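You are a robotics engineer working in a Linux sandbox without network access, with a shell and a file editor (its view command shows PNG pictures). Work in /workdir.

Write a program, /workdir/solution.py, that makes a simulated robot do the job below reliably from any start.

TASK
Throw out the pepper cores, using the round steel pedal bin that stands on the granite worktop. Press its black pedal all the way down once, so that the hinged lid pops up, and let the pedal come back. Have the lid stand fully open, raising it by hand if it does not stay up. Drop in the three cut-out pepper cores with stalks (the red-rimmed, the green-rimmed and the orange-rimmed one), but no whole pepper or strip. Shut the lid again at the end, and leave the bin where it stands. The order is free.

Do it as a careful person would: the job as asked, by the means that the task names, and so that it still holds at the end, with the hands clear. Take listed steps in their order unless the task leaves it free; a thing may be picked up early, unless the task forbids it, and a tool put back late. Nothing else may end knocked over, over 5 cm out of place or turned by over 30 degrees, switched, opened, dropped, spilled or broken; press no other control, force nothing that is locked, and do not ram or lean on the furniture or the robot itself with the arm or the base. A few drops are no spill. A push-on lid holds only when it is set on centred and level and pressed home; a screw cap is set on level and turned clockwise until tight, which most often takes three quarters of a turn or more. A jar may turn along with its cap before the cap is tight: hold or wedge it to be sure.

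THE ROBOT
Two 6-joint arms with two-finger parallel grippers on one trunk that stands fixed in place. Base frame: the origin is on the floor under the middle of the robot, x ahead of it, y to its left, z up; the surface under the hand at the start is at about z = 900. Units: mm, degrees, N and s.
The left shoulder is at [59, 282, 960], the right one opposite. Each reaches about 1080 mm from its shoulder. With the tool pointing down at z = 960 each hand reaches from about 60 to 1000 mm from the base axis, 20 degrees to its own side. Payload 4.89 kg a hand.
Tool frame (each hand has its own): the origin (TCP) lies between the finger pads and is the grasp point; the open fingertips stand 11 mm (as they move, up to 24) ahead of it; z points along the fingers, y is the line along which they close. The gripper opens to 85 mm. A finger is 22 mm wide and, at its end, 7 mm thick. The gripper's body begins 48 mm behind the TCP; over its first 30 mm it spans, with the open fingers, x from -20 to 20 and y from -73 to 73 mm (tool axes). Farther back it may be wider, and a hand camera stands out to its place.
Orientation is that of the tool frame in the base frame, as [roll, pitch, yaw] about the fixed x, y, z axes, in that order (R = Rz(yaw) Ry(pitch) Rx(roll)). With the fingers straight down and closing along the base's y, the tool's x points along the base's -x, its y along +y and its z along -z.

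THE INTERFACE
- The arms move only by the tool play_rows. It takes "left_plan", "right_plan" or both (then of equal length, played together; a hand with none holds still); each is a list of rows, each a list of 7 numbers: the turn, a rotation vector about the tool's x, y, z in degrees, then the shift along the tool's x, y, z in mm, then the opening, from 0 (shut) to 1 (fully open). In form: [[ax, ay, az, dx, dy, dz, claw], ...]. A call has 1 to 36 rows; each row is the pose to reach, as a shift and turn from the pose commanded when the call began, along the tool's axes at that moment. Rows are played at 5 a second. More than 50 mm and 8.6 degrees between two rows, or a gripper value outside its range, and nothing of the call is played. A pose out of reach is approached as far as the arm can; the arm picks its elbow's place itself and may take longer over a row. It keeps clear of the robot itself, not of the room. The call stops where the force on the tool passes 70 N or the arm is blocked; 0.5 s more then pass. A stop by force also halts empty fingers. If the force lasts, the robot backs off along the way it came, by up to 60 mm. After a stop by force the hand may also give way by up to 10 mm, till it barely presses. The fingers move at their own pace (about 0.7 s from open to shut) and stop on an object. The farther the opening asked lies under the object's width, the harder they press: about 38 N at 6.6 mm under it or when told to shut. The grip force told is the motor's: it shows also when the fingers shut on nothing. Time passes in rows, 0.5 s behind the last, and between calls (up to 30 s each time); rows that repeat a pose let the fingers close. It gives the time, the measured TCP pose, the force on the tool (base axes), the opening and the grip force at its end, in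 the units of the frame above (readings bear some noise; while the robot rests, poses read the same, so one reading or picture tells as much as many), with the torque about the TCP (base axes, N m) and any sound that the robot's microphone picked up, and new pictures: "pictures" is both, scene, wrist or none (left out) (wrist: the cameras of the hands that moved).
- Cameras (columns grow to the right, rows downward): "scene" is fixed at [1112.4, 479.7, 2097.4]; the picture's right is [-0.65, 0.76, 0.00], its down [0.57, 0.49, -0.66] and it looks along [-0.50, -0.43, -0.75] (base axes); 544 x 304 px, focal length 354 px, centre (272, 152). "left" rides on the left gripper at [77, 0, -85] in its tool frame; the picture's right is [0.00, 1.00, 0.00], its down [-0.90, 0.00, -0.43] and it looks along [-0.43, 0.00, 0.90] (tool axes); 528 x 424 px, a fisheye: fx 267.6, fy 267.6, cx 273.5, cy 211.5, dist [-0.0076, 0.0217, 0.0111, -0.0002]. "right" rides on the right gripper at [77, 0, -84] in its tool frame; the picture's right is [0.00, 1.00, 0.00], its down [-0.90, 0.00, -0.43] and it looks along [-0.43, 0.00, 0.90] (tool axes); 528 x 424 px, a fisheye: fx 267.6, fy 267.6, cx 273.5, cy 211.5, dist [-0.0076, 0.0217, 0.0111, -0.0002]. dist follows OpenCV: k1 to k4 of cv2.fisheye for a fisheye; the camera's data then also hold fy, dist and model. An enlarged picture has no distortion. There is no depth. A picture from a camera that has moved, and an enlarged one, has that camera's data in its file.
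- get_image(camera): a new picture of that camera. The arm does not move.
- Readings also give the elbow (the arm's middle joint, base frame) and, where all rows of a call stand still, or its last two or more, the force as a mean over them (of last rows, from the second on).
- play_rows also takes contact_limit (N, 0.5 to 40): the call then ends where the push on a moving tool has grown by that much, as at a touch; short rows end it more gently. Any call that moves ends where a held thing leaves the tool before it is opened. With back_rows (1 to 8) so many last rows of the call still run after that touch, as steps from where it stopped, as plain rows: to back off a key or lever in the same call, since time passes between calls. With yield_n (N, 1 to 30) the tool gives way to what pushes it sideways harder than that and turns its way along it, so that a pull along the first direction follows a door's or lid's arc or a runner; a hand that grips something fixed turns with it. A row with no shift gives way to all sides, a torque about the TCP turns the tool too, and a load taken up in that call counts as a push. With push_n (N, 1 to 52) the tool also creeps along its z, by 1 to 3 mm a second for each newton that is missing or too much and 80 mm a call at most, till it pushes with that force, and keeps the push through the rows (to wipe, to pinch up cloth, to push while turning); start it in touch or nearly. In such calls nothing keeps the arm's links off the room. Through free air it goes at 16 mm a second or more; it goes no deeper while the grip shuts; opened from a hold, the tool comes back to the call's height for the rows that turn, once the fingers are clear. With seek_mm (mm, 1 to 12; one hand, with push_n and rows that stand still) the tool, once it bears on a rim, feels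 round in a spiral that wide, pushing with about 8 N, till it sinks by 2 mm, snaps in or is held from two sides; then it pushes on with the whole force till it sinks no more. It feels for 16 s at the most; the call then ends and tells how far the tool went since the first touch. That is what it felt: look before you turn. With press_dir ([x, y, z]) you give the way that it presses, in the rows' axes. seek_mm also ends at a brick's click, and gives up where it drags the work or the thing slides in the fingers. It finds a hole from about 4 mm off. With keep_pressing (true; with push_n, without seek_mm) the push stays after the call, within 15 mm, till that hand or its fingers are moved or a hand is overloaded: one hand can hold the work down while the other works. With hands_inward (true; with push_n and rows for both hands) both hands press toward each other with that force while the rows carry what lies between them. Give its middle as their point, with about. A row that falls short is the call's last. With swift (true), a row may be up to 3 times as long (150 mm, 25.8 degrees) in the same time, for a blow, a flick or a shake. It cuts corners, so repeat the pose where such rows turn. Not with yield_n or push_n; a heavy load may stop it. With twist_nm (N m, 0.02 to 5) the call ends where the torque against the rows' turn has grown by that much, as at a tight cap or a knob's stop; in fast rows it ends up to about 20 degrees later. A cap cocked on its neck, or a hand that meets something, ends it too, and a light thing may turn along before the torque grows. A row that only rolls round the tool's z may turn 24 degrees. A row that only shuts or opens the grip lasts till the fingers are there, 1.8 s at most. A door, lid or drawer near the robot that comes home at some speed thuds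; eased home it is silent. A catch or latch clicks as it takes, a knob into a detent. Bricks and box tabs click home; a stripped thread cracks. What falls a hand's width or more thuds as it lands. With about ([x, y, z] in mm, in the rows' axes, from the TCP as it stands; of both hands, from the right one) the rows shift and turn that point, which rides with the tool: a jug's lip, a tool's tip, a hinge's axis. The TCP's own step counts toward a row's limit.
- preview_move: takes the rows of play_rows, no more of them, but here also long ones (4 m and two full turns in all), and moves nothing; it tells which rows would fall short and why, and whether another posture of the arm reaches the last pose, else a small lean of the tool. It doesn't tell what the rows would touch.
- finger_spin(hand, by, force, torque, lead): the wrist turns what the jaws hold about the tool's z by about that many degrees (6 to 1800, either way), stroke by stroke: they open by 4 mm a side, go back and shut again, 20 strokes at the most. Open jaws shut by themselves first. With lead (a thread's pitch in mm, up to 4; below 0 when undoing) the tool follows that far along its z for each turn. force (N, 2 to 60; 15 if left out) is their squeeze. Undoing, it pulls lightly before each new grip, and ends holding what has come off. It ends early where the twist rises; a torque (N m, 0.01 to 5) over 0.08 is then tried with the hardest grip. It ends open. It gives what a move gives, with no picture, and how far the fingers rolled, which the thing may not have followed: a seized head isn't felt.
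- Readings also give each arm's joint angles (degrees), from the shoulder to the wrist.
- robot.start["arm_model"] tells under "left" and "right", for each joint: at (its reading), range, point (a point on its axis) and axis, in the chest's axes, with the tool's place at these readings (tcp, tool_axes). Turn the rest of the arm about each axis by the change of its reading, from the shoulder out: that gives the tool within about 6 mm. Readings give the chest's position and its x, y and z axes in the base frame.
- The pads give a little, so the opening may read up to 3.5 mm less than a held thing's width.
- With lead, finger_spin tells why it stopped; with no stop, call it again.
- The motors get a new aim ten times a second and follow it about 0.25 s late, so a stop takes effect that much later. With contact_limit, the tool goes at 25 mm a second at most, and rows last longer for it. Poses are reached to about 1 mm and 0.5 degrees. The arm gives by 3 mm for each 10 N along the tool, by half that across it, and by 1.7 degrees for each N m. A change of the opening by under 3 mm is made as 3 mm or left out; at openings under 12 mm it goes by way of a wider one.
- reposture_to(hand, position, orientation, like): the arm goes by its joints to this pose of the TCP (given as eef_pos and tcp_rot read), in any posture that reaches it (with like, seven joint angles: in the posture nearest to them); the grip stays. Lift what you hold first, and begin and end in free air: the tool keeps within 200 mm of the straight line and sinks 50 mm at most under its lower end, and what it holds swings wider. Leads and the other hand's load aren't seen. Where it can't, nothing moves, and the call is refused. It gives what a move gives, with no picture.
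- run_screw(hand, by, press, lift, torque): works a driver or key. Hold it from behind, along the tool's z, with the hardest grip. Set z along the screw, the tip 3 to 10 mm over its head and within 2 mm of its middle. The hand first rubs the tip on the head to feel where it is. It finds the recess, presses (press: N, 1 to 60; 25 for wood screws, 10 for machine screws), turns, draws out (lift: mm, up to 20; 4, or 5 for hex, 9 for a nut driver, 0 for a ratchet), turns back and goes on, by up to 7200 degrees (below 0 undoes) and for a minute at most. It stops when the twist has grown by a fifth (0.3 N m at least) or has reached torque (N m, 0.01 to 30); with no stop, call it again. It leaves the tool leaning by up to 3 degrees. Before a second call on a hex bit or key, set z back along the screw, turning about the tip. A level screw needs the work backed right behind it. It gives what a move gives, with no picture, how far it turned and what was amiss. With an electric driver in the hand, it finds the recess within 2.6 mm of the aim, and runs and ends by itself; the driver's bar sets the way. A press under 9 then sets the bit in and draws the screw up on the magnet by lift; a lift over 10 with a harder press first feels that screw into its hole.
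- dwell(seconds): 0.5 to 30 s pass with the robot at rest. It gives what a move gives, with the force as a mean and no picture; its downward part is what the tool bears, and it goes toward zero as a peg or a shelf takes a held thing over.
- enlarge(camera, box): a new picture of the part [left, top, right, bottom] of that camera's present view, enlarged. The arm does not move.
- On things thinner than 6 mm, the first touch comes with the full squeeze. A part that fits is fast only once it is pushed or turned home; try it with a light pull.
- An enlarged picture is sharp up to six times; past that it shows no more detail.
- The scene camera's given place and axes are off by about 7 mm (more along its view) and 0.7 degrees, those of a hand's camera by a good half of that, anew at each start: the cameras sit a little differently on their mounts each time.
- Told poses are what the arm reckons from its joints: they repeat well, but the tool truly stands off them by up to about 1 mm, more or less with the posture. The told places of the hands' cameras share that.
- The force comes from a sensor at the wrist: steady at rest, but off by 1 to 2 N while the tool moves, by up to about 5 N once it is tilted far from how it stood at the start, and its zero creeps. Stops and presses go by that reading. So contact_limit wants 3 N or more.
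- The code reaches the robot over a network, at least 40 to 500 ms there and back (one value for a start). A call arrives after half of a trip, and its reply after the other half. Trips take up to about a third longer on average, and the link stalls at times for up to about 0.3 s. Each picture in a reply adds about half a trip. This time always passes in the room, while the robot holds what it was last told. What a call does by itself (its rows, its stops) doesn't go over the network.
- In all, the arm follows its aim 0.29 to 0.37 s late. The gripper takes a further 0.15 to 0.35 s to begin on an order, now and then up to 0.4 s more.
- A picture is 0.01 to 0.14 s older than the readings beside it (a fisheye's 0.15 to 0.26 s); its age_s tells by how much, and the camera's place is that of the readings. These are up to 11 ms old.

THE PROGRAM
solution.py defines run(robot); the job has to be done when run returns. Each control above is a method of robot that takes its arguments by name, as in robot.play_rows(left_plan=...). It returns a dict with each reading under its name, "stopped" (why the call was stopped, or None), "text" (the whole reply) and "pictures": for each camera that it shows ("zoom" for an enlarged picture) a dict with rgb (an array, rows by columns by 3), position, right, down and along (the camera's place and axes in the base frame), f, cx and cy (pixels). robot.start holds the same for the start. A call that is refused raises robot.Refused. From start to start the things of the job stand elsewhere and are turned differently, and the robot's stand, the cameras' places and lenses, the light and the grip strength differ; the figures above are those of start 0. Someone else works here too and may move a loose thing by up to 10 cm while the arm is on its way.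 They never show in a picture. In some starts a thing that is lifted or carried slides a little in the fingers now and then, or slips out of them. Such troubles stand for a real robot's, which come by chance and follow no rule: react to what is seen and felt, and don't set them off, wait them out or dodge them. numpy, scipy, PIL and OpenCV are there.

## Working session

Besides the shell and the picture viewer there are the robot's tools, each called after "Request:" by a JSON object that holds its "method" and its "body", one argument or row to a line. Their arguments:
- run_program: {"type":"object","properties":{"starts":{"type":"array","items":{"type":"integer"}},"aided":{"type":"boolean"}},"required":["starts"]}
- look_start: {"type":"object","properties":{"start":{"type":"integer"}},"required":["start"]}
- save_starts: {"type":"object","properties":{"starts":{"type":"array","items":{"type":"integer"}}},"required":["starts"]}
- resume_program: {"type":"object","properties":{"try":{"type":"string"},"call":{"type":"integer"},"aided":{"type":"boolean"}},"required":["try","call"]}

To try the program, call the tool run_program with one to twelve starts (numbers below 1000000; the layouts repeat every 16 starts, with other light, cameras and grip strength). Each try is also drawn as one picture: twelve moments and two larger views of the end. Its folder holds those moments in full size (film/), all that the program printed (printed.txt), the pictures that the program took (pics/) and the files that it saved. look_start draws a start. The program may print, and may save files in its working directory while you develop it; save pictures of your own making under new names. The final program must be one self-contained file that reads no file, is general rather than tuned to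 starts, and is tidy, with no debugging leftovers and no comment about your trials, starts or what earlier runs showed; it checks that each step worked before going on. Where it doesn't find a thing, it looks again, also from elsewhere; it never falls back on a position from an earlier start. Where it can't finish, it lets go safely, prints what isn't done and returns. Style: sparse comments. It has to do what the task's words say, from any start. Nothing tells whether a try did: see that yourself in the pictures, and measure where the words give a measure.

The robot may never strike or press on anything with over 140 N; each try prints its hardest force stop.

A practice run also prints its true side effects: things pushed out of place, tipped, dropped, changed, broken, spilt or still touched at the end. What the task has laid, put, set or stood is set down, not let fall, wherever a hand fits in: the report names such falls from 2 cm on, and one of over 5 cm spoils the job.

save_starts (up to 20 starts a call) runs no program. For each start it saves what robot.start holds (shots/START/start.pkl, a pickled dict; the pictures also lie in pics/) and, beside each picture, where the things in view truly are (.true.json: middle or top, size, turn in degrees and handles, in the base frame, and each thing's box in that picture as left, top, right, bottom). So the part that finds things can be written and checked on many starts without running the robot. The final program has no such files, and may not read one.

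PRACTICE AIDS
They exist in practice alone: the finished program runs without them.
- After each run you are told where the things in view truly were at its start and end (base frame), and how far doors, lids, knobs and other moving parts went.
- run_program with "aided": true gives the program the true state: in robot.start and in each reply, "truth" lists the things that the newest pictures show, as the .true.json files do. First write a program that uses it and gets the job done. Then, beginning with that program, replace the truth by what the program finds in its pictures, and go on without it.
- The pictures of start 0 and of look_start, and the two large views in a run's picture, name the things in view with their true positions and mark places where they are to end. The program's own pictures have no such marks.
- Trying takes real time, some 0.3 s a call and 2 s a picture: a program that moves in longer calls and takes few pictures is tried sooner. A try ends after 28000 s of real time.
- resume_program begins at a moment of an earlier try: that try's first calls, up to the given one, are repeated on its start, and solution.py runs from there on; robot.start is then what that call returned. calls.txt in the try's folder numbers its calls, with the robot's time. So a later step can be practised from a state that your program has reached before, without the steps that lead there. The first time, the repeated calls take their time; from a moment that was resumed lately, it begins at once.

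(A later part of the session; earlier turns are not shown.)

```bash
cd /workdir && cat src/bb_cores.py src/c_motion.py
```

```text
RIM_COLOURS = {"red": (162, 58, 34), "green": (94, 116, 40), "orange": (178, 100, 30)}
PALETTES = np.array([[(22, 21, 20), (150, 117, 65), rim, np.multiply(rim, 0.6), (63, 86, 34)]
                     for rim in RIM_COLOURS.values()], np.float32)


@dataclass
class Core:
    """place is its middle, yaw the way that its stalk points."""
    place: np.ndarray
    yaw: float
    colour: str
    match: float
    grain: float


def core_model():
    """Surface points of a core, stalk toward x, with their parts (plug 1, rim 2, rim's face 3, stalk 4)."""
    profile = [(-30, 0, 1), (-29, 8, 1), (-24, 14.5, 1), (-5, 15.5, 1), (0, 18, 2), (2, 21, 2), (6, 21, 2),
               (8.5, 18, 3), (8, 8, 4), (14, 5, 4), (28, 4.5, 4), (29, 0, 4)]
    rows = []
    for (x0, r0, part), (x1, r1, _) in zip(profile, profile[1:]):
        for s in np.arange(0, 1, 1.2 / np.hypot(x1 - x0, r1 - r0)):
            x, r = x0 + s * (x1 - x0), r0 + s * (r1 - r0)
            a = np.arange(0, 2 * np.pi, 1.2 / max(r, 1))
            rows.append(np.column_stack(np.broadcast_arrays(x, r * np.cos(a), np.clip(r * np.sin(a), -17.5, 17.5), part)))
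    return np.vstack(rows)


CORE_MODEL = core_model()


def opponent(rgb):
    """Red against green, yellow against blue, and a little of the brightness."""
    return rgb @ np.array([[0.9, 0.5, 0.1], [-0.9, 0.5, 0.1], [0, -1, 0.1]], np.float32)


def level_grid(centre, half, step, height):
    x, y = np.meshgrid(*(c + np.arange(-h, h + 0.1, step) for c, h in zip(centre, half)), indexing="ij")
    return np.stack([x, y, np.full_like(x, WORKTOP + height)], -1)


def resampled(view, grid, image):
    return cv2.remap(image, view.project(grid).astype(np.float32), None, cv2.INTER_LINEAR)


def core_parts(ray, yaw, pitch):
    """Which part of a core is seen along the ray, flattened onto a level at 2 mm a pixel."""
    points = CORE_MODEL[:, :3] @ (turn(Z, yaw) @ turn(-Y, pitch)).T
    order = np.argsort(-points @ ray)
    i, j = np.clip(np.rint((points - ray * points[:, 2:] / ray[2])[order, :2] / 2).astype(int) + 23, 0, 46).T
    parts = np.zeros((47, 47), np.uint8)
    parts[i, j] = CORE_MODEL[order, 3]
    return parts


def match_core(view, place, yaws, pitch=0.0, slack=8):
    """The best match of a core within slack pixels of the place: by shape first, then by each part's hue."""
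    grain = np.linalg.norm(place - view.position) / view.focal[0]
    blur = max(0.55 * grain, 0.8)
    parts = [core_parts(unit(place - view.position), yaw, pitch) for yaw in yaws]
    drawn = np.array([[cv2.GaussianBlur(palette[p], (0, 0), blur) for palette in opponent(PALETTES)] for p in parts])
    weights = np.array([cv2.GaussianBlur(cv2.dilate(np.float32(p > 0), np.ones((5, 5))), (0, 0), 1.5 + blur).ravel() for p in parts])
    weights /= weights.sum(1, keepdims=True)
    templates = drawn.reshape(len(yaws), 3, -1, 3).transpose(0, 1, 3, 2)
    templates = templates - templates @ weights[:, None, :, None]
    weighted = templates * weights[:, None, None]

    grid = level_grid(place[:2], [2.0 * (23 + slack)] * 2, 2.0, place[2] - WORKTOP)
    patch = opponent(resampled(view, grid, cv2.GaussianBlur(view.rgb, (0, 0), max(1.1 / grain, 0.3))))
    windows = np.lib.stride_tricks.sliding_window_view(patch, (47, 47), (0, 1)).reshape(-1, 3, 47 * 47)
    products = windows.reshape(len(windows), -1) @ weighted.reshape(3 * len(yaws), -1).T
    spread = (windows ** 2).sum(1) @ weights.T - ((windows @ weights.T) ** 2).sum(1) + 20
    scores = products.reshape(len(windows), -1, 3) / np.sqrt(spread[..., None] * (weighted * templates).sum((2, 3)))
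    at, yaw, colour = np.unravel_index(scores.argmax(), scores.shape)

    i, j = divmod(at, 2 * slack + 1)
    seen, meant = patch[i:i + 47, j:j + 47], drawn[yaw, colour]
    areas = [parts[yaw] == 1, (parts[yaw] == 2) | (parts[yaw] == 3), parts[yaw] == 4]
    match = scores.max()
    for area, allowed, weight in zip(areas, (8, 12, 20), (0.01, 0.007, 0.003)):
        if area.sum() > 12:
            alike = unit(seen[area].mean(0) + 1e-3) @ unit(meant[area].mean(0))
            match -= weight * max(np.degrees(np.arccos(min(alike, 1))) - allowed, 0)
    return Core(grid[i + 23, j + 23], yaws[yaw], list(RIM_COLOURS)[colour], match, grain)


def find_cores(view, bin_, centre=(680, 0), half=(480, 760), least=0.6):
    """The cores that the picture shows lying in that part of the worktop, the best match first."""
    grid = level_grid(centre, half, 4.0, CORE_HEIGHT)
    rgb = resampled(view, grid, cv2.GaussianBlur(view.rgb, (0, 0), 0.7))
    warmth = rgb[..., :2].max(-1) - rgb[..., 2]
    blob = cv2.GaussianBlur(warmth, (0, 0), 2.5) - cv2.GaussianBlur(warmth, (0, 0), 7)
    peaks = (blob == ndimage.maximum_filter(blob, 9)) & (blob > 6) & view.shows(view.project(grid))
    places = grid[peaks][np.argsort(-blob[peaks])]
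    places = places[(unit(places - view.position)[:, 2] < -0.4) & ~hidden_by_bin(bin_, places, view.position)]
    found = []
    for place in places[:40]:
        core = match_core(view, place, np.arange(0.0, 360, 30))
        if core.match > least - 0.25:
            core = match_core(view, core.place, core.yaw + np.arange(-20.0, 21, 5), slack=3)
        if core.match > least and all(np.linalg.norm(core.place - other.place) > 30 for other in found):
            found.append(core)
    return sorted(found, key=lambda core: -core.match)


class Clutter:
    """What may stand on the worktop: all that no camera has looked through onto bare granite."""

    CORNER, STEP = np.array([250.0, -750.0, WORKTOP + 8]), 8.0

    def __init__(self):
        self.cells = self.CORNER + np.moveaxis(np.indices((110, 188, 18), np.float32), 0, -1) * self.STEP
        self.free = np.zeros(self.cells.shape[:3], bool)

    def carve(self, view, bin_):
        pixels = np.stack(np.meshgrid(*(np.arange(n, dtype=float) for n in view.size)), -1)
        floor = view.on_level(pixels, 0)
        ahead = (abs(floor[..., :2] - [680, 0]) < [480, 800]).all(-1) & ndimage.binary_erosion(view.usable, iterations=4)
        rgb = cv2.GaussianBlur(view.rgb, (0, 0), 0.8)
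        light = rgb.max(-1) + 1.5 * np.ptp(rgb, axis=-1)
        dark = light[ahead & (light < 60)]
        if len(dark) < 1000:
            return
        bare = np.uint8(ahead & (light < 1.3 * np.median(dark) + 10))
        for solid in (bin_.place(WALL_SHAPE * [1.04, 1.04, 1.04]), bin_.lid_frame[0] + LID_SHAPE @ bin_.lid_frame[1].T):
            cv2.fillPoly(bare, [np.int32(view.project(outline(solid, view.position, 10)[0]))], 0)
        self.free |= view.lookup(ndimage.binary_erosion(bare), view.project(self.cells))

    def heights(self):
        return ~np.logical_or.accumulate(self.free, 2)

    def crowding(self, poses, gap, known):
        """For each pose, how deep the hand comes into the clutter's surroundings; known tells cells to leave out."""
        filled = ndimage.binary_opening(self.heights() & ~known(self.cells[:, :, 0])[..., None], np.ones((2, 2, 1)))
        room = ndimage.distance_transform_edt(~filled) * self.STEP - ndimage.distance_transform_edt(filled) * self.STEP
        spheres = hand_spheres(gap)
        centres = poses[0][:, None] + spheres[:, :3] @ poses[1].transpose(0, 2, 1)
        index = (centres - self.CORNER) / self.STEP
        distance = ndimage.map_coordinates(room, np.moveaxis(index, -1, 0), order=1, mode="nearest")
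        distance += np.maximum(index[..., 2] - room.shape[2] + 1, 0) * self.STEP
        depth = np.maximum(spheres[:, 3] + 20 - distance, 0)
        return 0.5 * depth.max(1) + 0.05 * depth.sum(1)


class Mover:
    """Plans joint paths clear of the room and plays them."""

    MARGIN = 25.0
    WEIGHTS = np.array([1.0, 1.0, 0.7, 0.45, 0.45, 0.2])

    def __init__(self, robot):
        self.robot = robot
        self.state = dict(robot.start)
        self.arms = {hand: Arm(hand, robot.start) for hand in HANDS}
        self.gap = {hand: FULL_GAP for hand in HANDS}
        self.aim = {hand: self.pose(hand) for hand in HANDS}
        self.bin = None
        self.random = np.random.default_rng(0)

    def pose(self, hand):
        R = Rotation.from_euler("xyz", self.state[hand + "_tcp_rot"], degrees=True).as_matrix()
        return np.array(self.state[hand + "_eef_pos"], float), R

    def joints(self, hand):
        q = self.arms[hand].inverse(*self.pose(hand))[0]
        return q if np.isfinite(q[0]) else np.delete(np.array(self.state[hand + "_joint angles"], float), 2)

    def force(self, hand):
        return np.array(self.state[hand + "_force"], float)

    def width(self, hand):
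        return self.state[hand + "_width"]

    def clearance(self, hand, q, gap=None, bins=None, low=False, hollow=False, exempt=(), alone=False):
        """Least distance to the room and the robot for each row of joint angles, -inf if unreachable.

        With low the hand may go down among the things on the worktop; the links in exempt may touch the bin.
        """
        q = np.atleast_2d(q)
        result = np.full(len(q), -np.inf)
        ok = np.isfinite(q[:, 0])
        if not ok.any():
            return result
        arm = self.arms[hand]
        c, r, link = arm.spheres(q[ok], self.gap[hand] if gap is None else gap)
        floor = np.where(link > 2, -60, CLUTTER - 60) if low else CLUTTER - self.MARGIN
        floor = WORKTOP + np.where(c[..., 0] > 230, floor, -100)
        mast = outside(np.hypot(c[..., 0], c[..., 1]) - np.where(c[..., 2] > 1500, 130, 50), c[..., 2] - 1800)
        least = np.minimum(c[..., 2] - floor, mast) - r
        least = np.minimum(least, np.where(link >= 2, c[..., 0] - 130, np.inf))
        for b in [self.bin] if bins is None else bins:
            if b is not None:
                d = np.minimum(b.body_distance(c, hollow), b.lid_distance(c)) - r
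                least = np.minimum(least, np.where(np.isin(link, exempt), np.inf, d))
        # Swung far outward, the shoulder's housing would reach the worktop's edge.
        least = np.minimum(least.min(1), 3.5 * (q[ok, 0] + 36))

        def apart(a, ra, b, rb):
            return (np.linalg.norm(a[:, :, None] - b[:, None], axis=-1) - ra[:, None] - rb).min((1, 2))

        big = (r > 20) & (link >= 2) & (link < 4)
        big[:17] = False
        own = apart(c[:, big], r[big], c[:, :10], r[:10])
        camera = apart(c[:, -1:], r[-1:], c[:, 10:15], r[10:15])
        least = np.minimum(least, np.minimum(own, camera + 10))
        if not alone:
            other = HANDS[hand == "left"]
            oc, orad, _ = self.arms[other].spheres(self.joints(other), self.gap[other])
            near = np.linalg.norm(oc[0][:, None] - c[:, ::4].reshape(-1, 3)[::3], axis=-1).min(1) < 400
            near &= orad > 14
            if near.any():
                least = np.minimum(least, apart(c[:, r > 14], r[r > 14], oc[:, near], orad[near]) - 25)
        result[ok] = least
        return result

    def track(self, hand, poses):
        """Joint angles along the poses, or None if the arm cannot follow them smoothly."""
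        q = self.arms[hand].inverse(*poses)
        if np.isnan(q).any() or (len(q) > 1 and np.abs(np.diff(q, axis=0)).max() > 25):
            return None
        return q

    def cost(self, a, b):
        return np.linalg.norm((a - b) * self.WEIGHTS, axis=-1)

    def route(self, hand, goal, **room):
        """Joint path from here to the goal pose, or None."""
        arm = self.arms[hand]
        a, b = self.joints(hand), arm.inverse(*goal)[0]
        ends = self.clearance(hand, [a, b], **room)
        if ends[1] < 5:
            return None

        def leg(u, v):
            return np.linspace(u, v, int(self.cost(u, v) / 1.2) + 2)

        def free(q):
            slack = [end - 3 + 1.5 * self.cost(q, at) for end, at in zip(ends, (a, b))]
            need = np.minimum(self.MARGIN, np.minimum(*slack))
            return all(np.all(self.clearance(hand, q[k], **room) >= need[k]) for k in (np.s_[::7], np.s_[:]))

        line = self.track(hand, straight(self.pose(hand), goal))
        if line is not None and free(line):
            return line
        if free(leg(a, b)):
            return leg(a, b)
        for spread in (15, 30, 50):
            via = a + (b - a) * self.random.random((500, 1)) + self.random.normal(0, spread, (500, 6))
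            via = np.clip(via, arm.low + 3, arm.high - 3)
            via = via[self.clearance(hand, via, **room) > self.MARGIN + 5]
            firsts, lasts = [], []
            for v in via[np.argsort(self.cost(a, via) + self.cost(via, b))][:80]:
                first, last = free(leg(a, v)), free(leg(v, b))
                if first and last:
                    return np.vstack([leg(a, v), leg(v, b)[1:]])
                firsts += [v] * first
                lasts += [v] * last
            pairs = sorted(product(firsts, lasts), key=lambda p: self.cost(a, p[0]) + self.cost(*p) + self.cost(p[1], b))
            for u, v in pairs[:80]:
                if free(leg(u, v)):
                    return np.vstack([leg(a, u), leg(u, v)[1:], leg(v, b)[1:]])
        return None

    def rows(self, hand, poses, gaps):
        p, R = self.aim[hand]
        turns = Rotation.from_matrix(R.T @ poses[1]).as_rotvec(degrees=True)
        return np.column_stack([turns, (poses[0] - p) @ R, np.clip(gaps / FULL_GAP, 0, 1)]).tolist()

    def reaches(self, hand, poses):
        picked = np.unique(np.linspace(0, len(poses[0]) - 1, 30).astype(int))
        plan = self.rows(hand, (poses[0][picked], poses[1][picked]), np.full(len(picked), self.gap[hand]))
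        return hand + " hand would fall short" not in self.robot.preview_move(**{hand + "_plan": plan})

    def play(self, hand, poses, gap=None, **options):
        """Plays one row for each pose; returns why it was stopped, or None."""
        gaps = np.broadcast_to(self.gap[hand] if gap is None else gap, len(poses[0])).astype(float)
        for k in range(0, len(gaps), 36):
            part = np.s_[k:k + 36]
            plan = self.rows(hand, (poses[0][part], poses[1][part]), gaps[part])
            reply = self.robot.play_rows(**{hand + "_plan": plan}, **options)
            self.state.update(reply)
            self.gap[hand] = gaps[part][-1]
            pressing = not reply["stopped"] and np.linalg.norm(self.force(hand)) > 6
            self.aim[hand] = (poses[0][part][-1], poses[1][part][-1]) if pressing else self.pose(hand)
            if reply["stopped"]:
                return reply["stopped"]
        return None

    def follow(self, hand, poses, speed=200.0, gap=None, **options):
        """Follows closely spaced poses at about that speed, easing in and out."""
        p, R = poses
        gaps = np.broadcast_to(self.gap[hand] if gap is None else gap, len(p))
        rotations = Rotation.from_matrix(R)
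        twists = (rotations[:-1].inv() * rotations[1:]).as_rotvec()
        swings = np.nan_to_num(np.abs(np.diff(self.arms[hand].inverse(p, R), axis=0)).max(1))
        rows = np.maximum.reduce([np.linalg.norm(np.diff(p, axis=0), axis=1) * 5 / speed,
                                  np.degrees(np.linalg.norm(twists, axis=1)) / 7.0, swings / 9.0]) + 1e-6
        done = np.r_[0, np.cumsum(rows)]
        pace = np.r_[0.4, 0.75, np.ones(max(int(np.ceil(done[-1] - 2.3)), 0)), 0.75, 0.4]
        at = np.interp(np.cumsum(pace) / pace.sum() * done[-1], done, np.arange(len(p)))
        k = np.minimum(at.astype(int), len(p) - 2)
        s = (at - k)[:, None]
        picked = p[k] + s * (p[k + 1] - p[k]), R[k] @ Rotation.from_rotvec(twists[k] * s).as_matrix()
        return self.play(hand, picked, gaps[k + 1], **options)

    def line(self, hand, goal, speed=200.0, gap=None, **options):
        return self.follow(hand, straight(self.aim[hand], goal), speed, gap, **options)

    def set_gap(self, hand, gap, rows=3):
        p, R = self.aim[hand]
        return self.play(hand, (np.tile(p, (rows, 1)), np.tile(R, (rows, 1, 1))), gap)

    def arrived(self, hand, goal, within=6.0):
        return np.linalg.norm(self.pose(hand)[0] - goal[0]) < within

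    def travel(self, hand, goal, gap=None, **room):
        """Goes to the pose by a free path; False if there is none or the hand did not get there."""
        widest = max(self.gap[hand], gap or 0)
        path = self.route(hand, goal, gap=widest, **room)
        if path is None and self.park(HANDS[hand == "left"]):
            path = self.route(hand, goal, gap=widest, **room)
        if path is None or not self.reaches(hand, self.arms[hand].forward(path)):
            return False
        return self.follow(hand, self.arms[hand].forward(path), gap=gap) is None and self.arrived(hand, goal, 12)

    def park(self, hand):
        """Draws the arm back to its own side, high up."""
        side = self.arms[hand].side
        for x, y in ((340, 520), (260, 620), (340, 300)):
            goal = np.array([x, side * y, WORKTOP + 480]), leaning(180 + side * 20, 20, 180 + side * 20)
            if self.arrived(hand, goal, 30):
                return False
            path = self.route(hand, goal)
            if path is not None:
                return self.follow(hand, self.arms[hand].forward(path)) is None
        return False
```

```bash
cd /workdir && cat src/d_lid.py src/e_job.py dev/x4.py dev/devkit.py
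```

```text
def lid_surface():
    """Points on the lid's edge zone and its tab, in the lid's frame."""
    r, a = (v.ravel() for v in np.meshgrid(np.arange(65.0, 126, 4), np.arange(-140.0, 141, 2)))
    ring = heading(a) * r[:, None] - [HINGE[0], 0, 0]
    tab = np.array(list(product(np.arange(246.0, 275, 4), np.arange(-35.0, 36, 5), (-1, 5))))
    return np.vstack([ring - 2 * Z, ring + np.outer(32 - 22 * (r / BIN_RADIUS) ** 2, Z), tab])


LID_SURFACE = lid_surface()
RIM_DEPTH, FORK_PLAY = 28.0, 18.0


def fork(flip, around, slant, dive, roll, depth):
    """Pose in the lid's frame and gap at which the open jaws straddle the lid's edge.

    around: place on the edge, from the tab; slant: the tool's angle off the radius within the lid's
    plane; dive: its angle out of that plane; depth: how far the edge lies behind the fingertips.
    """
    edge = heading(around) * np.interp(abs(around), (10, 30), (148, BIN_RADIUS)) - [HINGE[0], 0, 0] + 2 * Z
    inward = -heading(around + slant)
    R = tool_axes(inward * np.cos(np.radians(dive)) + Z * np.sin(np.radians(dive)), flip * np.cross(Z, inward))
    R = R @ turn(Z, roll)
    x, y, z = ((LID_SURFACE - edge) @ R).T
    y = y[(abs(x) < 13) & (z < depth + 2)]
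    gap = np.ptp(y) + FORK_PLAY
    return edge + R @ [0, (y.min() + y.max()) / 2, depth - fingertip(gap)], R, gap


def tab_fork(flip, slant):
    """The fork round the tab of the shut lid, just clear of the bin's wall."""
    a = np.radians(slant)
    R = tool_axes(-heading(slant), flip * np.cross(Z, -heading(slant)))
    gap = 34.0
    mouth = np.array([BIN_RADIUS - HINGE[0] + 6 + 11 * abs(np.sin(a)), -8 * np.sin(a), 4.0])
    return mouth - R[:, 2] * fingertip(gap), R, gap


def blend(a, b, s):
    twist = Rotation.from_matrix(a[1].T @ b[1]).as_rotvec()
    return a[0] + s * (b[0] - a[0]), a[1] @ Rotation.from_rotvec(twist * s).as_matrix(), a[2] + s * (b[2] - a[2])


@dataclass
class LidPlan:
    """Fork poses in the lid's frame, one for each lid angle."""
    hand: str
    angles: np.ndarray
    forks: list

    @classmethod
    def between(cls, hand, flip, first_slant, last, slide_from):
        """Lifts by the tab; from the angle slide_from on, the fork moves round the edge to its last place."""
        start = tab_fork(flip, first_slant)
        first = np.array([0, 0.6 * first_slant, 0, 0])
        angles = np.linspace(0, LID_OPEN, 32)
        forks = []
        for angle in angles:
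            entering, sliding, diving = (np.interp(angle, slide_from + np.array(span), (0, 1))
                                         for span in ((-9, 9), (0, 86 - slide_from), (8, 90 - slide_from)))
            shape = first + (last - first) * [sliding, sliding, diving, diving]
            forks.append(blend(start, fork(flip, *shape, RIM_DEPTH), entering))
        return cls(hand, angles, forks)

    def at(self, bin_, k, back=0.0, angle=None):
        p, R = replace(bin_, lid=self.angles[k] if angle is None else angle).lid_frame
        q, Q, _ = self.forks[k]
        return p + R @ (q - back * Q[:, 2]), R @ Q

    def poses(self, bin_):
        return tuple(np.array(v) for v in zip(*(self.at(bin_, k) for k in range(len(self.angles)))))

    @property
    def gaps(self):
        return np.array([f[2] for f in self.forks])


def ease(mover, hand, q):
    """How comfortably the arm stands: degrees to its nearest limit, up to a cap."""
    arm = mover.arms[hand]
    room = np.minimum(q - arm.low, arm.high - q)
    return np.nan_to_num(np.min(room * [1, 1, 0.8, 1, 1, 2], -1).clip(max=25), nan=-np.inf)


def lid_plans(mover, bin_):
    """Yields ways to swing the lid, the easiest first."""
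    def stands(hand, shape, angle):
        lidded = replace(bin_, lid=angle)
        p, R = lidded.lid_frame
        place, axes = p + np.array([f[0] for f in shape]) @ R.T, R @ np.array([f[1] for f in shape])
        q, behind = (mover.arms[hand].inverse(place - back * axes[:, :, 2], axes) for back in (0, 70))
        clear = mover.clearance(hand, q, 50, [lidded], exempt=(4,), alone=True) > 0
        clear &= mover.clearance(hand, behind, 50, [lidded], alone=True) > 12
        return q, np.where(clear, np.minimum(ease(mover, hand, q), ease(mover, hand, behind) + 5), -np.inf)

    slants = np.arange(-75.0, 76, 15)
    lasts = np.array(list(product((0, -45, 45, -70, 70, -95, 95), (0, -20, 20, -40, 40), (-20, 0, 15, 30, 45),
                                  (0, -20, 20))), float)
    effort = np.abs(lasts) @ [0.02, 0.08, 0.2, 0.12]
    options = []
    for flip in (1, -1):
        shut, opened = [tab_fork(flip, s) for s in slants], [fork(flip, *last, RIM_DEPTH) for last in lasts]
        fits = np.array([f[2] <= 72 for f in opened])
        for hand in HANDS:
            q0, ease0 = stands(hand, shut, 0.0)
            q1, ease1 = stands(hand, opened, LID_OPEN)
            score = np.minimum(ease0[:, None], ease1) - effort - 0.05 * mover.cost(q0[:, None], q1)
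            score -= 0.04 * abs(slants[:, None] - lasts[:, 0] - lasts[:, 1])
            options += [(score[i, j], hand, flip, slants[i], lasts[j])
                        for i, j in zip(*np.nonzero((ease0[:, None] > 3) & (ease1 > 3) & fits))]
    for (_, *option), slide_from in product(sorted(options, key=lambda o: -o[0])[:100], (42, 30, 18)):
        plan = LidPlan.between(*option, slide_from)
        q = mover.track(plan.hand, plan.poses(bin_))
        if q is None or ease(mover, plan.hand, q).min() < min(8, ease(mover, plan.hand, q[[0, -1]]).min()) or plan.gaps.max() > 76:
            continue
        if all(mover.clearance(plan.hand, q[k], plan.gaps[k], [replace(bin_, lid=plan.angles[k])],
                               exempt=exempt, alone=True)[0] > least
               for k in range(0, len(q), 2) for exempt, least in (((4,), -3), ((3, 4), 20))):
            plan.info = option, slide_from
            yield plan


CAMERA = np.array([77.0, 0.0, -85.0])


def viewpoint(target, azimuth, elevation, distance, roll):
    """Tool pose whose camera sees the target from that side, clear of the fingers."""
    away = heading(azimuth) * np.cos(np.radians(elevation)) + Z * np.sin(np.radians(elevation))
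    R = tool_axes(-away, -Z) @ turn(Z, roll) @ turn(Y, 14)
    return target + away * distance - R @ CAMERA, R


def bearing(v):
    return np.degrees(np.arctan2(v[1], v[0]))


def backed(pose, distance):
    return pose[0] - distance * pose[1][..., 2], pose[1]


def raised(pose, height):
    return pose[0] + height * Z, pose[1]


def lowest_finger(R, gap):
    """How far the fingertips' lowest corner hangs under the TCP."""
    return abs(R[2, 0]) * 11 + abs(R[2, 1]) * (gap / 2 + 7) - R[2, 2] * fingertip(gap)


def stacked(poses):
    return np.array([p[0] for p in poses]), np.array([p[1] for p in poses])


class Job:
    def __init__(self, robot):
        self.robot = robot
        self.mover = Mover(robot)
        self.lid_plan = None

    @property
    def bin(self):
        return self.mover.bin

    def look(self, camera):
        return self.robot.get_image(camera=camera)["pictures"][camera]

    def toward_shoulder(self, hand, point):
        arm = self.mover.arms[hand]
        return bearing((arm.base - 130 * Y) * arm.mirror - point)

    def nearest_hands(self, point):
        return HANDS if point[1] > 0 else HANDS[::-1]

    def survey(self):
        for hand in HANDS:
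            p, R = self.mover.pose(hand)
            high = np.array([400.0, p[1], WORKTOP + 570]), leaning(180, 25, 180)
            if self.mover.follow(hand, through([(p, R), (p + [-40, 0, 90], R), high])):
                raise Failed("the hands could not be raised")
        return [self.look(camera) for camera in (*HANDS, "scene")]

    def bin_views(self, hand):
        """Pictures of the bin with the camera rolled different ways, so that its mounting error shows."""
        opened = self.bin.lid > 45
        target = self.bin.place([0, 0, 330 if opened else 225])
        home = self.toward_shoulder(hand, target)
        side = self.mover.arms[hand].side
        views = []
        for swing, elevation, roll in ((-35 * side, 30, -90 * side), (0, 50, 0), (35 * side, 30, 90 * side)):
            for farther, lower, share in product((0, -60, 60), (0, 12, 24), (1, 0.5, 0, 1.6)):
                pose = viewpoint(target, home + swing * share, elevation - lower, (480 if opened else 400) + farther, roll)
                q = self.mover.arms[hand].inverse(*pose)
                if self.mover.clearance(hand, q, alone=True)[0] > 45 and self.mover.travel(hand, pose):
                    views.append(self.look(hand))
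                    break
        return views

    def peek(self):
        """A picture of the bin's floor."""
        mover, target, options = self.mover, self.bin.place([0, 0, 30]), []
        for hand in HANDS:
            home = self.toward_shoulder(hand, target)
            for swing, elevation, distance, roll in product((0, -50, 50), (85, 78), (470, 520), range(0, 360, 45)):
                p, R = viewpoint(target, home + swing, elevation, distance, roll)
                eye = p + R @ CAMERA
                for pitch in (0, 15, 30):
                    Q = R @ turn(Y, pitch)
                    options.append((hand, eye - Q @ CAMERA, Q))
        for hand in HANDS:
            poses = [o[1:] for o in options if o[0] == hand]
            q = mover.arms[hand].inverse(*stacked(poses))
            good = np.nonzero((mover.clearance(hand, q, alone=True) > 25) & (ease(mover, hand, q) > 3))[0]
            for k in good[np.argsort(mover.cost(mover.joints(hand), q[good]))][:4]:
                if mover.travel(hand, poses[k]):
                    return self.look(hand)
        self.log('no peek')

    def crowding(self, poses, gap):
        return np.zeros(len(poses[0]))

    def pedal_ways(self):
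        """Yields hand, touch pose and standoff pose for pressing the pedal, the best first."""
        mover, options = self.mover, []
        swept = [replace(self.bin, lid=angle, pedal=PEDAL_TOP - PEDAL_TRAVEL) for angle in (0, 25, 50, 70)]
        touches, effort = [], []
        for across, lean, tilt, spin in product((0, -20, 20), range(-60, 61, 20), (18, 28, 40, 52), range(0, 360, 30)):
            R = leaning(self.bin.yaw + lean, tilt, self.bin.yaw + lean + spin)
            tip = self.bin.place([154, across, PEDAL_TOP])
            touches.append((tip - R[:, 2] * fingertip(0) * [1, 1, 0] + lowest_finger(R, 0) * Z, R))
            effort.append(0.1 * abs(across) + 0.04 * abs(lean) + 0.15 * abs(tilt - 24) + 2 * abs(np.sin(np.radians(spin))))
        touch = stacked(touches)
        stands = (touch[0] - touch[1][:, :, 2] * 110 + 110 * Z, touch[1])
        bottom = raised(touch, -PEDAL_TRAVEL - 4)
        crowd = self.crowding(bottom, 0) + self.crowding(backed(touch, 55), 0)
        for hand in HANDS:
            arm = mover.arms[hand]
            q, above = arm.inverse(*bottom), arm.inverse(*stands)
            clear = np.minimum(mover.clearance(hand, q, 0, swept, low=True, exempt=(4,), alone=True),
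                               mover.clearance(hand, above, 0, alone=True))
            comfort = np.minimum(ease(mover, hand, q), ease(mover, hand, above))
            score = 0.5 * comfort + 0.4 * np.minimum(clear, 25) - effort - crowd
            score -= 0.02 * mover.cost(mover.joints(hand), above)
            options += [(score[k], hand, k) for k in np.nonzero((clear > 10) & (comfort > 4))[0]]
        for _, hand, k in sorted(options, key=lambda o: -o[0])[:30]:
            yield hand, touches[k], (stands[0][k], stands[1][k])

    def press_pedal(self):
        mover = self.mover
        for hand, touch, stand in self.pedal_ways():
            mover.park(HANDS[hand == "left"])
            if mover.travel(hand, stand, gap=0):
                break
        else:
            raise Failed("no way to reach the pedal")
        self.look(hand)
        hover = raised(touch, 10)
        way_in = [stand, backed(hover, 110), hover]
        stopped = mover.follow(hand, through(way_in), 120)
        clicked, depth, travel = False, PEDAL_TRAVEL + 3, 0.0
        while not stopped:
            stopped = mover.line(hand, raised(touch, -depth), 30)
            clicked |= "click" in mover.state["text"]
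            before, travel = travel, touch[0][2] - mover.pose(hand)[0][2]
            if (travel - before < 1.0 and travel > PEDAL_TRAVEL - 6) or mover.force(hand)[2] > 48 or depth > 60:
                break
            depth += 3
        self.look("scene")
        self.log('pedal', hand, depth, round(travel), mover.force(hand)[2], clicked)
        mover.line(hand, raised(touch, -22), 15)
        mover.line(hand, raised(touch, 3), 3)
        if 'thud' in mover.state['text']: self.log('thud')
        mover.follow(hand, through([mover.aim[hand]] + way_in[::-1]), 120)
        if not clicked:
            raise Failed("the pedal did not go all the way down")

    def engage_lid(self, k):
        """Brings a fork to its standoff at that end of the swing."""
        for plan in lid_plans(self.mover, self.bin):
            self.mover.park(HANDS[plan.hand == "left"])
            if self.mover.travel(plan.hand, plan.at(self.bin, k, 70), gap=plan.gaps[k] + (14 if k else 0)):
                return plan
        raise Failed("no way to reach the lid")

    def open_lid(self):
        mover = self.mover
        plan = self.engage_lid(0)
        hand = plan.hand
        self.look(hand)
        mover.line(hand, plan.at(self.bin, 0), 50)
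        mover.follow(hand, plan.poses(self.bin), 100, plan.gaps)
        opened = replace(self.bin, lid=LID_OPEN)
        origin, axes = opened.lid_frame
        lever = np.dot(plan.at(self.bin, -1)[0] - origin, axes[:, 0])
        angle, rest = LID_OPEN, None
        while angle < LID_OPEN + 12:
            mover.play(hand, stacked([plan.at(self.bin, -1, angle=angle)] * 4))
            push = -np.dot(mover.state[hand + "_mean force"], axes[:, 2])
            rest = push if rest is None else min(rest, push)
            if push - rest > 1.3:
                break
            angle += np.degrees(2.0 / lever)
        self.log('stop', hand, round(angle, 1), round(push - rest, 1))
        mover.set_gap(hand, plan.gaps[-1] + 14)
        mover.line(hand, backed(mover.aim[hand], 70), 60)
        mover.bin = opened
        self.look(hand)

    def shut_lid(self):
        mover = self.mover
        plan = self.engage_lid(-1)
        hand = plan.hand
        self.look(hand)
        mover.line(hand, plan.at(self.bin, -1), 50)
        p, R = plan.poses(self.bin)
        mover.follow(hand, (p[:2:-1], R[:2:-1]), 100, plan.gaps[:2:-1])
        mover.follow(hand, (p[3::-1], R[3::-1]), 10, plan.gaps[3::-1])
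        if 'thud' in mover.state['text']: self.log('shut thud')
        mover.line(hand, plan.at(self.bin, 0, 70), 60)
        mover.bin = replace(self.bin, lid=0.0)

    def hover_over(self, place):
        """Brings a hand's camera over that place on the worktop; returns the hand, or None."""
        mover, options = self.mover, []
        axes = [leaning(lean, tilt, spin) for tilt in (0, 15, 30, 45)
                for lean in (range(0, 360, 45) if tilt else [0]) for spin in range(0, 360, 45)]
        R = np.array(axes)
        z = R[:, :, 2]
        p = place - z * ((WORKTOP + CLUTTER + 50 - place[2]) / -z[:, 2:])
        for rank, hand in enumerate(self.nearest_hands(place)):
            q = mover.arms[hand].inverse(p, R)
            good = (mover.clearance(hand, q, FULL_GAP, alone=True) > 25) & (ease(mover, hand, q) > 3)
            cost = 0.6 * np.degrees(np.arccos(-z[:, 2].clip(-1))) + 0.15 * mover.cost(mover.joints(hand), q) + 15 * rank
            options += [(cost[k], hand, k) for k in np.nonzero(good)[0]]
        for _, hand, k in sorted(options, key=lambda o: o[0])[:12]:
            if mover.travel(hand, (p[k], R[k]), gap=FULL_GAP):
                return hand
        return None

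    def drop_ways(self, hand, q_from):
        """Release poses in the bin's mouth with their standoffs, the best first."""
        mover, arm = self.mover, self.mover.arms[hand]
        home = self.toward_shoulder(hand, self.bin.place([0, 0, 0]))
        drops, effort = [], []
        for swing, tilt, spin, nearer, sunk in product(range(-90, 91, 30), (10, 25, 40, 55, 70), range(0, 360, 45),
                                                       (0, 35), (45, 10, -20)):
            place = self.bin.place([15, 0, BIN_HEIGHT - sunk]) + heading(home + swing) * nearer
            drops.append((place, leaning(home + swing, tilt, home + swing + spin)))
            effort.append(0.15 * tilt + 0.1 * nearer - 0.25 * sunk)
        drop = stacked(drops)
        above = backed((drop[0] * [1, 1, 0] + Z * (WORKTOP + BIN_HEIGHT + 55), drop[1]), 25)
        q, q_above = arm.inverse(*drop), arm.inverse(*above)
        comfort = np.minimum(ease(mover, hand, q), ease(mover, hand, q_above))
        q[comfort < 3] = q_above[comfort < 3] = np.nan
        clear = np.minimum.reduce([mover.clearance(hand, v, DROP_GAP, hollow=True, alone=True)
                                   for v in (q, (q + q_above) / 2, q_above)])
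        score = 0.5 * comfort + 0.5 * np.minimum(clear, 35) - effort - 0.12 * mover.cost(q_from, q_above)
        good = np.nonzero(clear > 18)[0]
        return [(drops[k], (above[0][k], above[1][k])) for k in good[np.argsort(-score[good])]]

    def grasp_ways(self, core):
        """Yields hand, grasp pose, standoff and gap, the best first."""
        mover, options = self.mover, []
        grasps, effort = [], []
        for off, flip, tilt in product((0, -15, 15, -30, 30, -45, 45), (0, 180), (0, 12, 24, 36)):
            for lean in range(0, 360, 45) if tilt else [0]:
                R = leaning(core.yaw + lean, tilt, core.yaw + off + flip)
                height = 3 + max(lowest_finger(R, gap) for gap in (25, 45, GRASP_GAP))
                grasps.append((core.place + R[:, 2] * (height - CORE_HEIGHT) / R[2, 2], R))
                effort.append(0.004 * off ** 2 + tilt * (0.15 + 0.3 * abs(np.sin(np.radians(lean)))))
        grasp = stacked(grasps)
        stands = raised(backed(grasp, 100), 105)
        crowd = self.crowding(grasp, GRASP_GAP) + self.crowding(backed(grasp, 50), GRASP_GAP)
        for rank, hand in enumerate(self.nearest_hands(core.place)):
            arm = mover.arms[hand]
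            if not self.drop_ways(hand, mover.joints(hand)):
                continue
            q, above = arm.inverse(*grasp), arm.inverse(*stands)
            clear = np.minimum(mover.clearance(hand, q, GRASP_GAP, low=True, alone=True),
                               mover.clearance(hand, above, GRASP_GAP, alone=True))
            comfort = np.minimum(ease(mover, hand, q), ease(mover, hand, above))
            score = 0.3 * comfort + 0.5 * np.minimum(clear, 25) - effort - crowd - 3 * rank
            score -= 0.03 * mover.cost(mover.joints(hand), above)
            options += [(score[k], hand, k) for k in np.nonzero((clear > 6) & (comfort > 3))[0]]
        for _, hand, k in sorted(options, key=lambda o: -o[0])[:12]:
            yield hand, grasps[k], (stands[0][k], stands[1][k])

    def pick(self, core):
        mover = self.mover
        for hand, grasp, stand in self.grasp_ways(core):
            if mover.travel(hand, stand, gap=GRASP_GAP):
                break
        else:
            return None
        self.look(hand)
        mover.follow(hand, through([stand, backed(grasp, 100), backed(grasp, 60)]), 150)
        self.look(hand)
        mover.line(hand, grasp, 80)
        for gap in np.arange(46.0, 18, -3.2):
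            mover.set_gap(hand, gap, 4)
            if mover.state[hand + "_grip_force"] > 7:
                break
        self.log('shut', round(gap), mover.width(hand), mover.state[hand + '_grip_force'])
        stopped = mover.follow(hand, through([grasp, backed(grasp, 100), stand]), 150)
        if stopped: self.log('lifted', mover.width(hand), stopped)
        self.look(hand)
        return hand if not stopped and mover.width(hand) > 8 else None

    def throw_out(self, hand):
        mover = self.mover
        mover.arms[hand].loaded = True
        for drop, above in self.drop_ways(hand, mover.joints(hand))[:10]:
            path = mover.route(hand, above, gap=45)
            if path is not None:
                break
        stopped = mover.follow(hand, mover.arms[hand].forward(path)) or mover.line(hand, drop, 100)
        if stopped: self.log('drop', stopped, mover.width(hand), mover.pose(hand)[0])
        mover.set_gap(hand, DROP_GAP, 6)
        if 'thud' not in mover.state['text']: self.log('no thud')
        mover.arms[hand].loaded = False
        if not stopped:
            self.look(hand)
            mover.line(hand, above, 120)

    def log(self, *a):
        print(self.mover.state['time_s'], *a)


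GRASP_GAP, DROP_GAP = 70.0, 66.0


def run(robot):
    import json
    j = Job(robot); m = j.mover
    th = {t['name']: t for t in robot.start['truth']}
    rec = []
    def look(cam):
        o = robot.get_image(camera=cam)
        for t in o['truth']:
            th[t['name']] = t
        rec.append(dict(cam=cam, tag=j.tag, things=json.loads(json.dumps(th)), pose=[v.tolist() for v in m.pose(cam)] if cam != 'scene' else None, gap=m.width(cam) if cam != 'scene' else 0))
        json.dump(rec, open('rec.json', 'w'))
        return o['pictures'][cam]
    j.look = look
    play = robot.play_rows
    joints = []
    real = m.play
    def logged(hand, poses, gap=None, **k):
        q = m.arms[hand].inverse(*poses)
        r = real(hand, poses, gap, **k)
        joints.append(dict(t=m.state['time_s'], hand=hand, q=np.round(q).tolist(), read=m.state[hand + '_joint angles']))
        json.dump(joints, open('joints.json', 'w'))
        return r
    m.play = logged
    j.tag = 'survey'; j.survey()
    m.bin = _true_bin(dict(truth=th.values()))
    h = j.nearest_hands([0, m.bin.y])[0]
    j.tag = 'bin'; j.bin_views(h)
    j.tag = 'pedal'; j.press_pedal()
    j.tag = 'open'; j.open_lid(); look('scene')
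    for name in ('red', 'green', 'orange'):
        for attempt in range(3):
            t = th[name + ' pepper core']
            j.tag = 'hover ' + name
            h = j.hover_over(np.array(t['centre']))
            look(h)
            t = th[name + ' pepper core']
            j.tag = 'pick ' + name
            h = j.pick(Core(np.array(t['centre']) * [1, 1, 0] + Z * 917, t['yaw']))
            if h:
                j.tag = 'drop ' + name
                j.throw_out(h)
                break
    j.tag = 'peek'; j.peek()
    j.tag = 'binopen'; j.bin_views(j.nearest_hands([0, m.bin.y])[0])
    j.tag = 'shut'; j.shut_lid()
    for h in HANDS:
        m.park(h)
    j.tag = 'end'; look('scene')


def _truth(o, name):
    for x in o['truth']:
        if x['name'] == name:
            return x


def _true_bin(o):
    ped, lid = _truth(o, 'pedal'), _truth(o, 'pedal bin lid')
    f = unit((np.array(ped['handles'][0]) - lid['pivot']) * [1, 1, 0])
    c = (np.array(ped['pivot']) + 96 * f + lid['pivot'] + 126 * f + ped['centre'] - 149 * f + lid['centre'] - .6 * f) / 4
    return Bin(c[0], c[1], np.degrees(np.arctan2(f[1], f[0])))


def _say(m, h, tag=''):
    o = m.state
    print(tag, 't', o['time_s'], o[h + '_eef_pos'], 'F', o[h + '_force'], 'w', o[h + '_width'], o['stopped'] or '',
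          [l for l in o['text'].split('\n') if not l.startswith(('left', 'right', 'chest', 'time'))] or '')
```

```bash
cd /workdir && cat dev/off.py dev/vis.py dev/mont.py dev/lay.py; ls runs | head -50; ls runs/018* ; cat /tmp/c.py
```

```text
import sys,glob,types,time; sys.path[:0]=['/workdir/dev']
from lay import *; from util import *
exec(''.join(open(f).read() for f in sorted(glob.glob('/workdir/src/*.py'))))
np.set_printoptions(precision=1,suppress=True,linewidth=200)
def fake(s): return types.SimpleNamespace(start=start(s))
class FakeRobot:
    def __init__(s,k):
        s.start=start(k); s.o={a:b for a,b in s.start.items() if a!='pictures'}; s.arms={h:Arm(h,s.start) for h in HANDS}; s.calls=0; s.th=layout(k); s.start['truth']=list(s.th.values()); s.trace=[]
    def play_rows(s,left_plan=None,right_plan=None,**k):
        h='left' if left_plan else 'right'; rows=np.array(left_plan or right_plan); s.calls+=1
        assert len(rows)<=36
        d=np.diff(np.vstack([np.zeros(7),rows]),axis=0); assert np.linalg.norm(d[:,3:6],axis=1).max()<50
        rr=Rotation.from_rotvec(np.vstack([np.zeros(3),rows[:,:3]]),degrees=True); assert np.degrees((rr[:-1].inv()*rr[1:]).magnitude()).max()<8.6
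        p=np.array(s.o[h+'_eef_pos']); R=Rotation.from_euler('xyz',s.o[h+'_tcp_rot'],degrees=True).as_matrix()
        s.trace+=[(h,p+R@r[3:6],R@Rotation.from_rotvec(r[:3],degrees=True).as_matrix(),r[6]*85,s.calls) for r in rows]
        p=p+R@rows[-1,3:6]; R=R@Rotation.from_rotvec(rows[-1,:3],degrees=True).as_matrix()
        s.o[h+'_eef_pos']=p.tolist(); s.o[h+'_tcp_rot']=Rotation.from_matrix(R).as_euler('xyz',degrees=True).tolist()
        q=s.arms[h].inverse(p,R)[0]
        if np.isnan(q[0]): print('   UNREACHABLE',h,p)
        s.o[h+'_joint angles']=np.insert(q,2,0).tolist(); s.o[h+'_width']=max(rows[-1,6]*85,40); s.o[h+'_grip_force']=10*(rows[-1,6]*85<40); s.n=getattr(s,'n',0)+1 if np.abs(d[1:,:6]).max(initial=0)<1e-9 else 0; s.o[h+'_mean force']=[3*(s.n>4)*v for v in heading(np.array(_true_bin(s.start).yaw))]
        s.o['time_s']=round(s.o['time_s']+len(rows)*.2+.8,1); s.o['text']='click thud'; s.o['stopped']=None
        return dict(s.o)
    def get_image(s,camera): return dict(pictures={camera:None},truth=[])
    def preview_move(s,**k): return {}
exec(open('/workdir/dev/off.py').read())
exec(open('/workdir/dev/devkit.py').read())
import pickle,copy
D=pickle.load(open('/workdir/dev/data.pkl','rb'))
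RUNS=sorted({r['run'] for r in D})
ARMS={h:Arm(h,start(0)) for h in HANDS}
def recs(run,*tags): return [r for r in D if r['run']==run and (not tags or r['tag'].split()[0] in tags)]
def mk(r,mounts):
    sph=[np.array([[0,0,0,1.]])]
    for h in HANDS:
        prev=[x for x in D if x['run']==r['run'] and x['cam']==h and (x is r or (x['tag']=='survey'==r['tag']))]
        if not prev: continue
        x=prev[0]; q=ARMS[h].inverse(np.array(x['pose'][0]),np.array(x['pose'][1]))
        if np.isnan(q).any(): continue
        c,rr,_=ARMS[h].spheres(q,x['gap']); sph.append(np.column_stack([c[0],rr]))
    v=View(load(r['png']),r['cam'],mounts[r['cam']],np.vstack(sph)); v.rec=r; return v
def newmounts(): return {c:np.zeros(6) for c in ('left','right','scene')}
def tbin(r):
    th=r['things']; lid=th['pedal bin lid']; ped=th['pedal']
    b=th.get('pedal bin')
    opened=lid['centre'][2]>1300
    f=unit((np.array(ped['handles'][0])-lid['pivot'])*[1,1,0])
    c=(np.array(ped['pivot'])+96*f+lid['pivot']+126*f+ped['centre']-149*f)/3
    return Bin(c[0],c[1],np.degrees(np.arctan2(f[1],f[0])),94.*opened)
def draw(v,b,scale=2,parts=('body','handles')):
    im=cv2.resize(bright(v.rgb,0.7)[:,:,::-1].copy(),None,fx=scale,fy=scale,interpolation=cv2.INTER_CUBIC)
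    m=cv2.resize(v.usable.astype(np.uint8),im.shape[1::-1],interpolation=cv2.INTER_NEAREST)==0
    im[m]=im[m]*0.7+np.array([60,0,0])
    if b is not None:
      rows=bin_contours(b,v.position,parts); px,n=v.normals(rows[:,:3],rows[:,3:6])
      for p,nn,k in zip(px,n,rows[:,7]):
        p=(p+.5)*scale-.5; col=[(0,255,0),(0,255,255),(255,255,0),(255,0,255),(0,0,255),(0,128,255)][int(k)]
        cv2.circle(im,tuple(np.rint(p*8).astype(int)),10,col,-1,cv2.LINE_AA,3)
        cv2.line(im,tuple(np.rint(p).astype(int)),tuple(np.rint(p+nn*6).astype(int)),col,1)
    return im
def sheet(ims,cols,out='/tmp/m.png'):
    H=max(i.shape[0] for i in ims); W=max(i.shape[1] for i in ims)
    S=np.zeros((H*((len(ims)+cols-1)//cols),W*cols,3),np.uint8)
    for k,i in enumerate(ims): S[k//cols*H:k//cols*H+i.shape[0],k%cols*W:k%cols*W+i.shape[1]]=i
    cv2.imwrite(out,S)
def calibrated(run):
    F=BinFinder(); R=recs(run,'survey','bin'); F.fit([mk(r,F.mounts) for r in R],tbin(R[-1]),learn=True); return F
import sys
from PIL import Image
out,cols,w=sys.argv[1],int(sys.argv[2]),int(sys.argv[3])
ims=[Image.open(f).convert('RGB') for f in sys.argv[4:]]
ims=[i.resize((w,int(i.height*w/i.width))) for i in ims]
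h=max(i.height for i in ims)
W=Image.new('RGB',(w*cols,h*((len(ims)+cols-1)//cols)))
for k,i in enumerate(ims): W.paste(i,((k%cols)*w,(k//cols)*h))
W.save(out)
import json,pickle,numpy as np
def layout(s,root='/workdir/shots'):
    th={}
    for c in ['scene','left','right']:
        for t in json.load(open(f'{root}/{s}/pics/000_{c}.true.json'))['things']: th[t['name']]=t
    return th
def binpose(th):
    ped=th['pedal']; f=np.array(ped['handles'][0])-np.array(th['pedal bin lid']['pivot']); f[2]=0; f/=np.linalg.norm(f)
    c=(np.array(ped['pivot'])+96*f+np.array(th['pedal bin lid']['pivot'])+126*f+np.array(ped['centre'])-149*f+np.array(th['pedal bin lid']['centre'])-.6*f)/4
    return c[0],c[1],np.degrees(np.arctan2(f[1],f[0]))
def start(s): return pickle.load(open(f'/workdir/shots/{s}/start.pkl','rb'))
002_start1
003_start1
003_start7
004_start1
005_start0
005_start4
006_start10
006_start2
007_start10
007_start2
008_start6
009_start0
009_start3
010_start0
011_start0
012_start0
013_start0
014_start16
014_start17
014_start18
014_start20
014_start21
014_start22
014_start23
014_start24
015_start18
016_start18
017_start18
017_start25
017_start26
017_start27
017_start28
017_start29
017_start30
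017_start31
018_start30
calls.txt
film
film.png
printed.txt
solution.py
exec(open('/workdir/dev/vis.py').read())
import collections
P=collections.defaultdict(list); N=collections.defaultdict(list); T=[]
for run in RUNS[::int(sys.argv[1])]:
    F=calibrated(run)
    for r in recs(run,'survey','bin','hover','pick'):
        if r['tag'].startswith('pick') and r['gap']<45: continue
        v=mk(r,F.mounts); b=tbin(r); t0=time.time()
        C=find_cores(v,b,least=.55); T.append(time.time()-t0)
        kind='scene' if r['cam']=='scene' else 'far' if r['tag'] in('survey','bin') else 'near'
        tr={n:r['things'].get(n+' pepper core') for n in RIM_COLOURS}
        tr={n:t for n,t in tr.items() if t and t['centre'][2]<925 and not (r['tag']=='pick '+n and r['gap']<45)}
        for n,t in tr.items():
            c=np.array(t['centre'],float); ring=c+heading(np.arange(0,360,45.))*25
            vis=v.shows(v.project(ring)).all() and not hidden_by_bin(b,ring,v.position).any() and unit(c-v.position)[2]<-.45
            hit=[k for k in C if np.linalg.norm(k.place-c)<35]
            C=[k for k in C if np.linalg.norm(k.place-c)>=35]
            if vis:
                k=hit[0] if hit else None
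                P[kind].append((k.match,np.linalg.norm(k.place-c),abs((k.yaw-t['yaw']+180)%360-180),k.colour==n,k.grain,r['png'],n,k.errors) if k else (0,0,0,0,0,r['png'],n,[0]*4))
        for k in C:
            if not (r['tag'].startswith('pick') and r['gap']<45): N[kind].append((round(k.match,2),k.colour,k.place[:2].round().tolist(),round(k.grain,1),r['png'][13:],k.errors))
print('time',np.mean(T),np.max(T))
pickle.dump((P,N),open('/tmp/pn.pkl','wb'))
```

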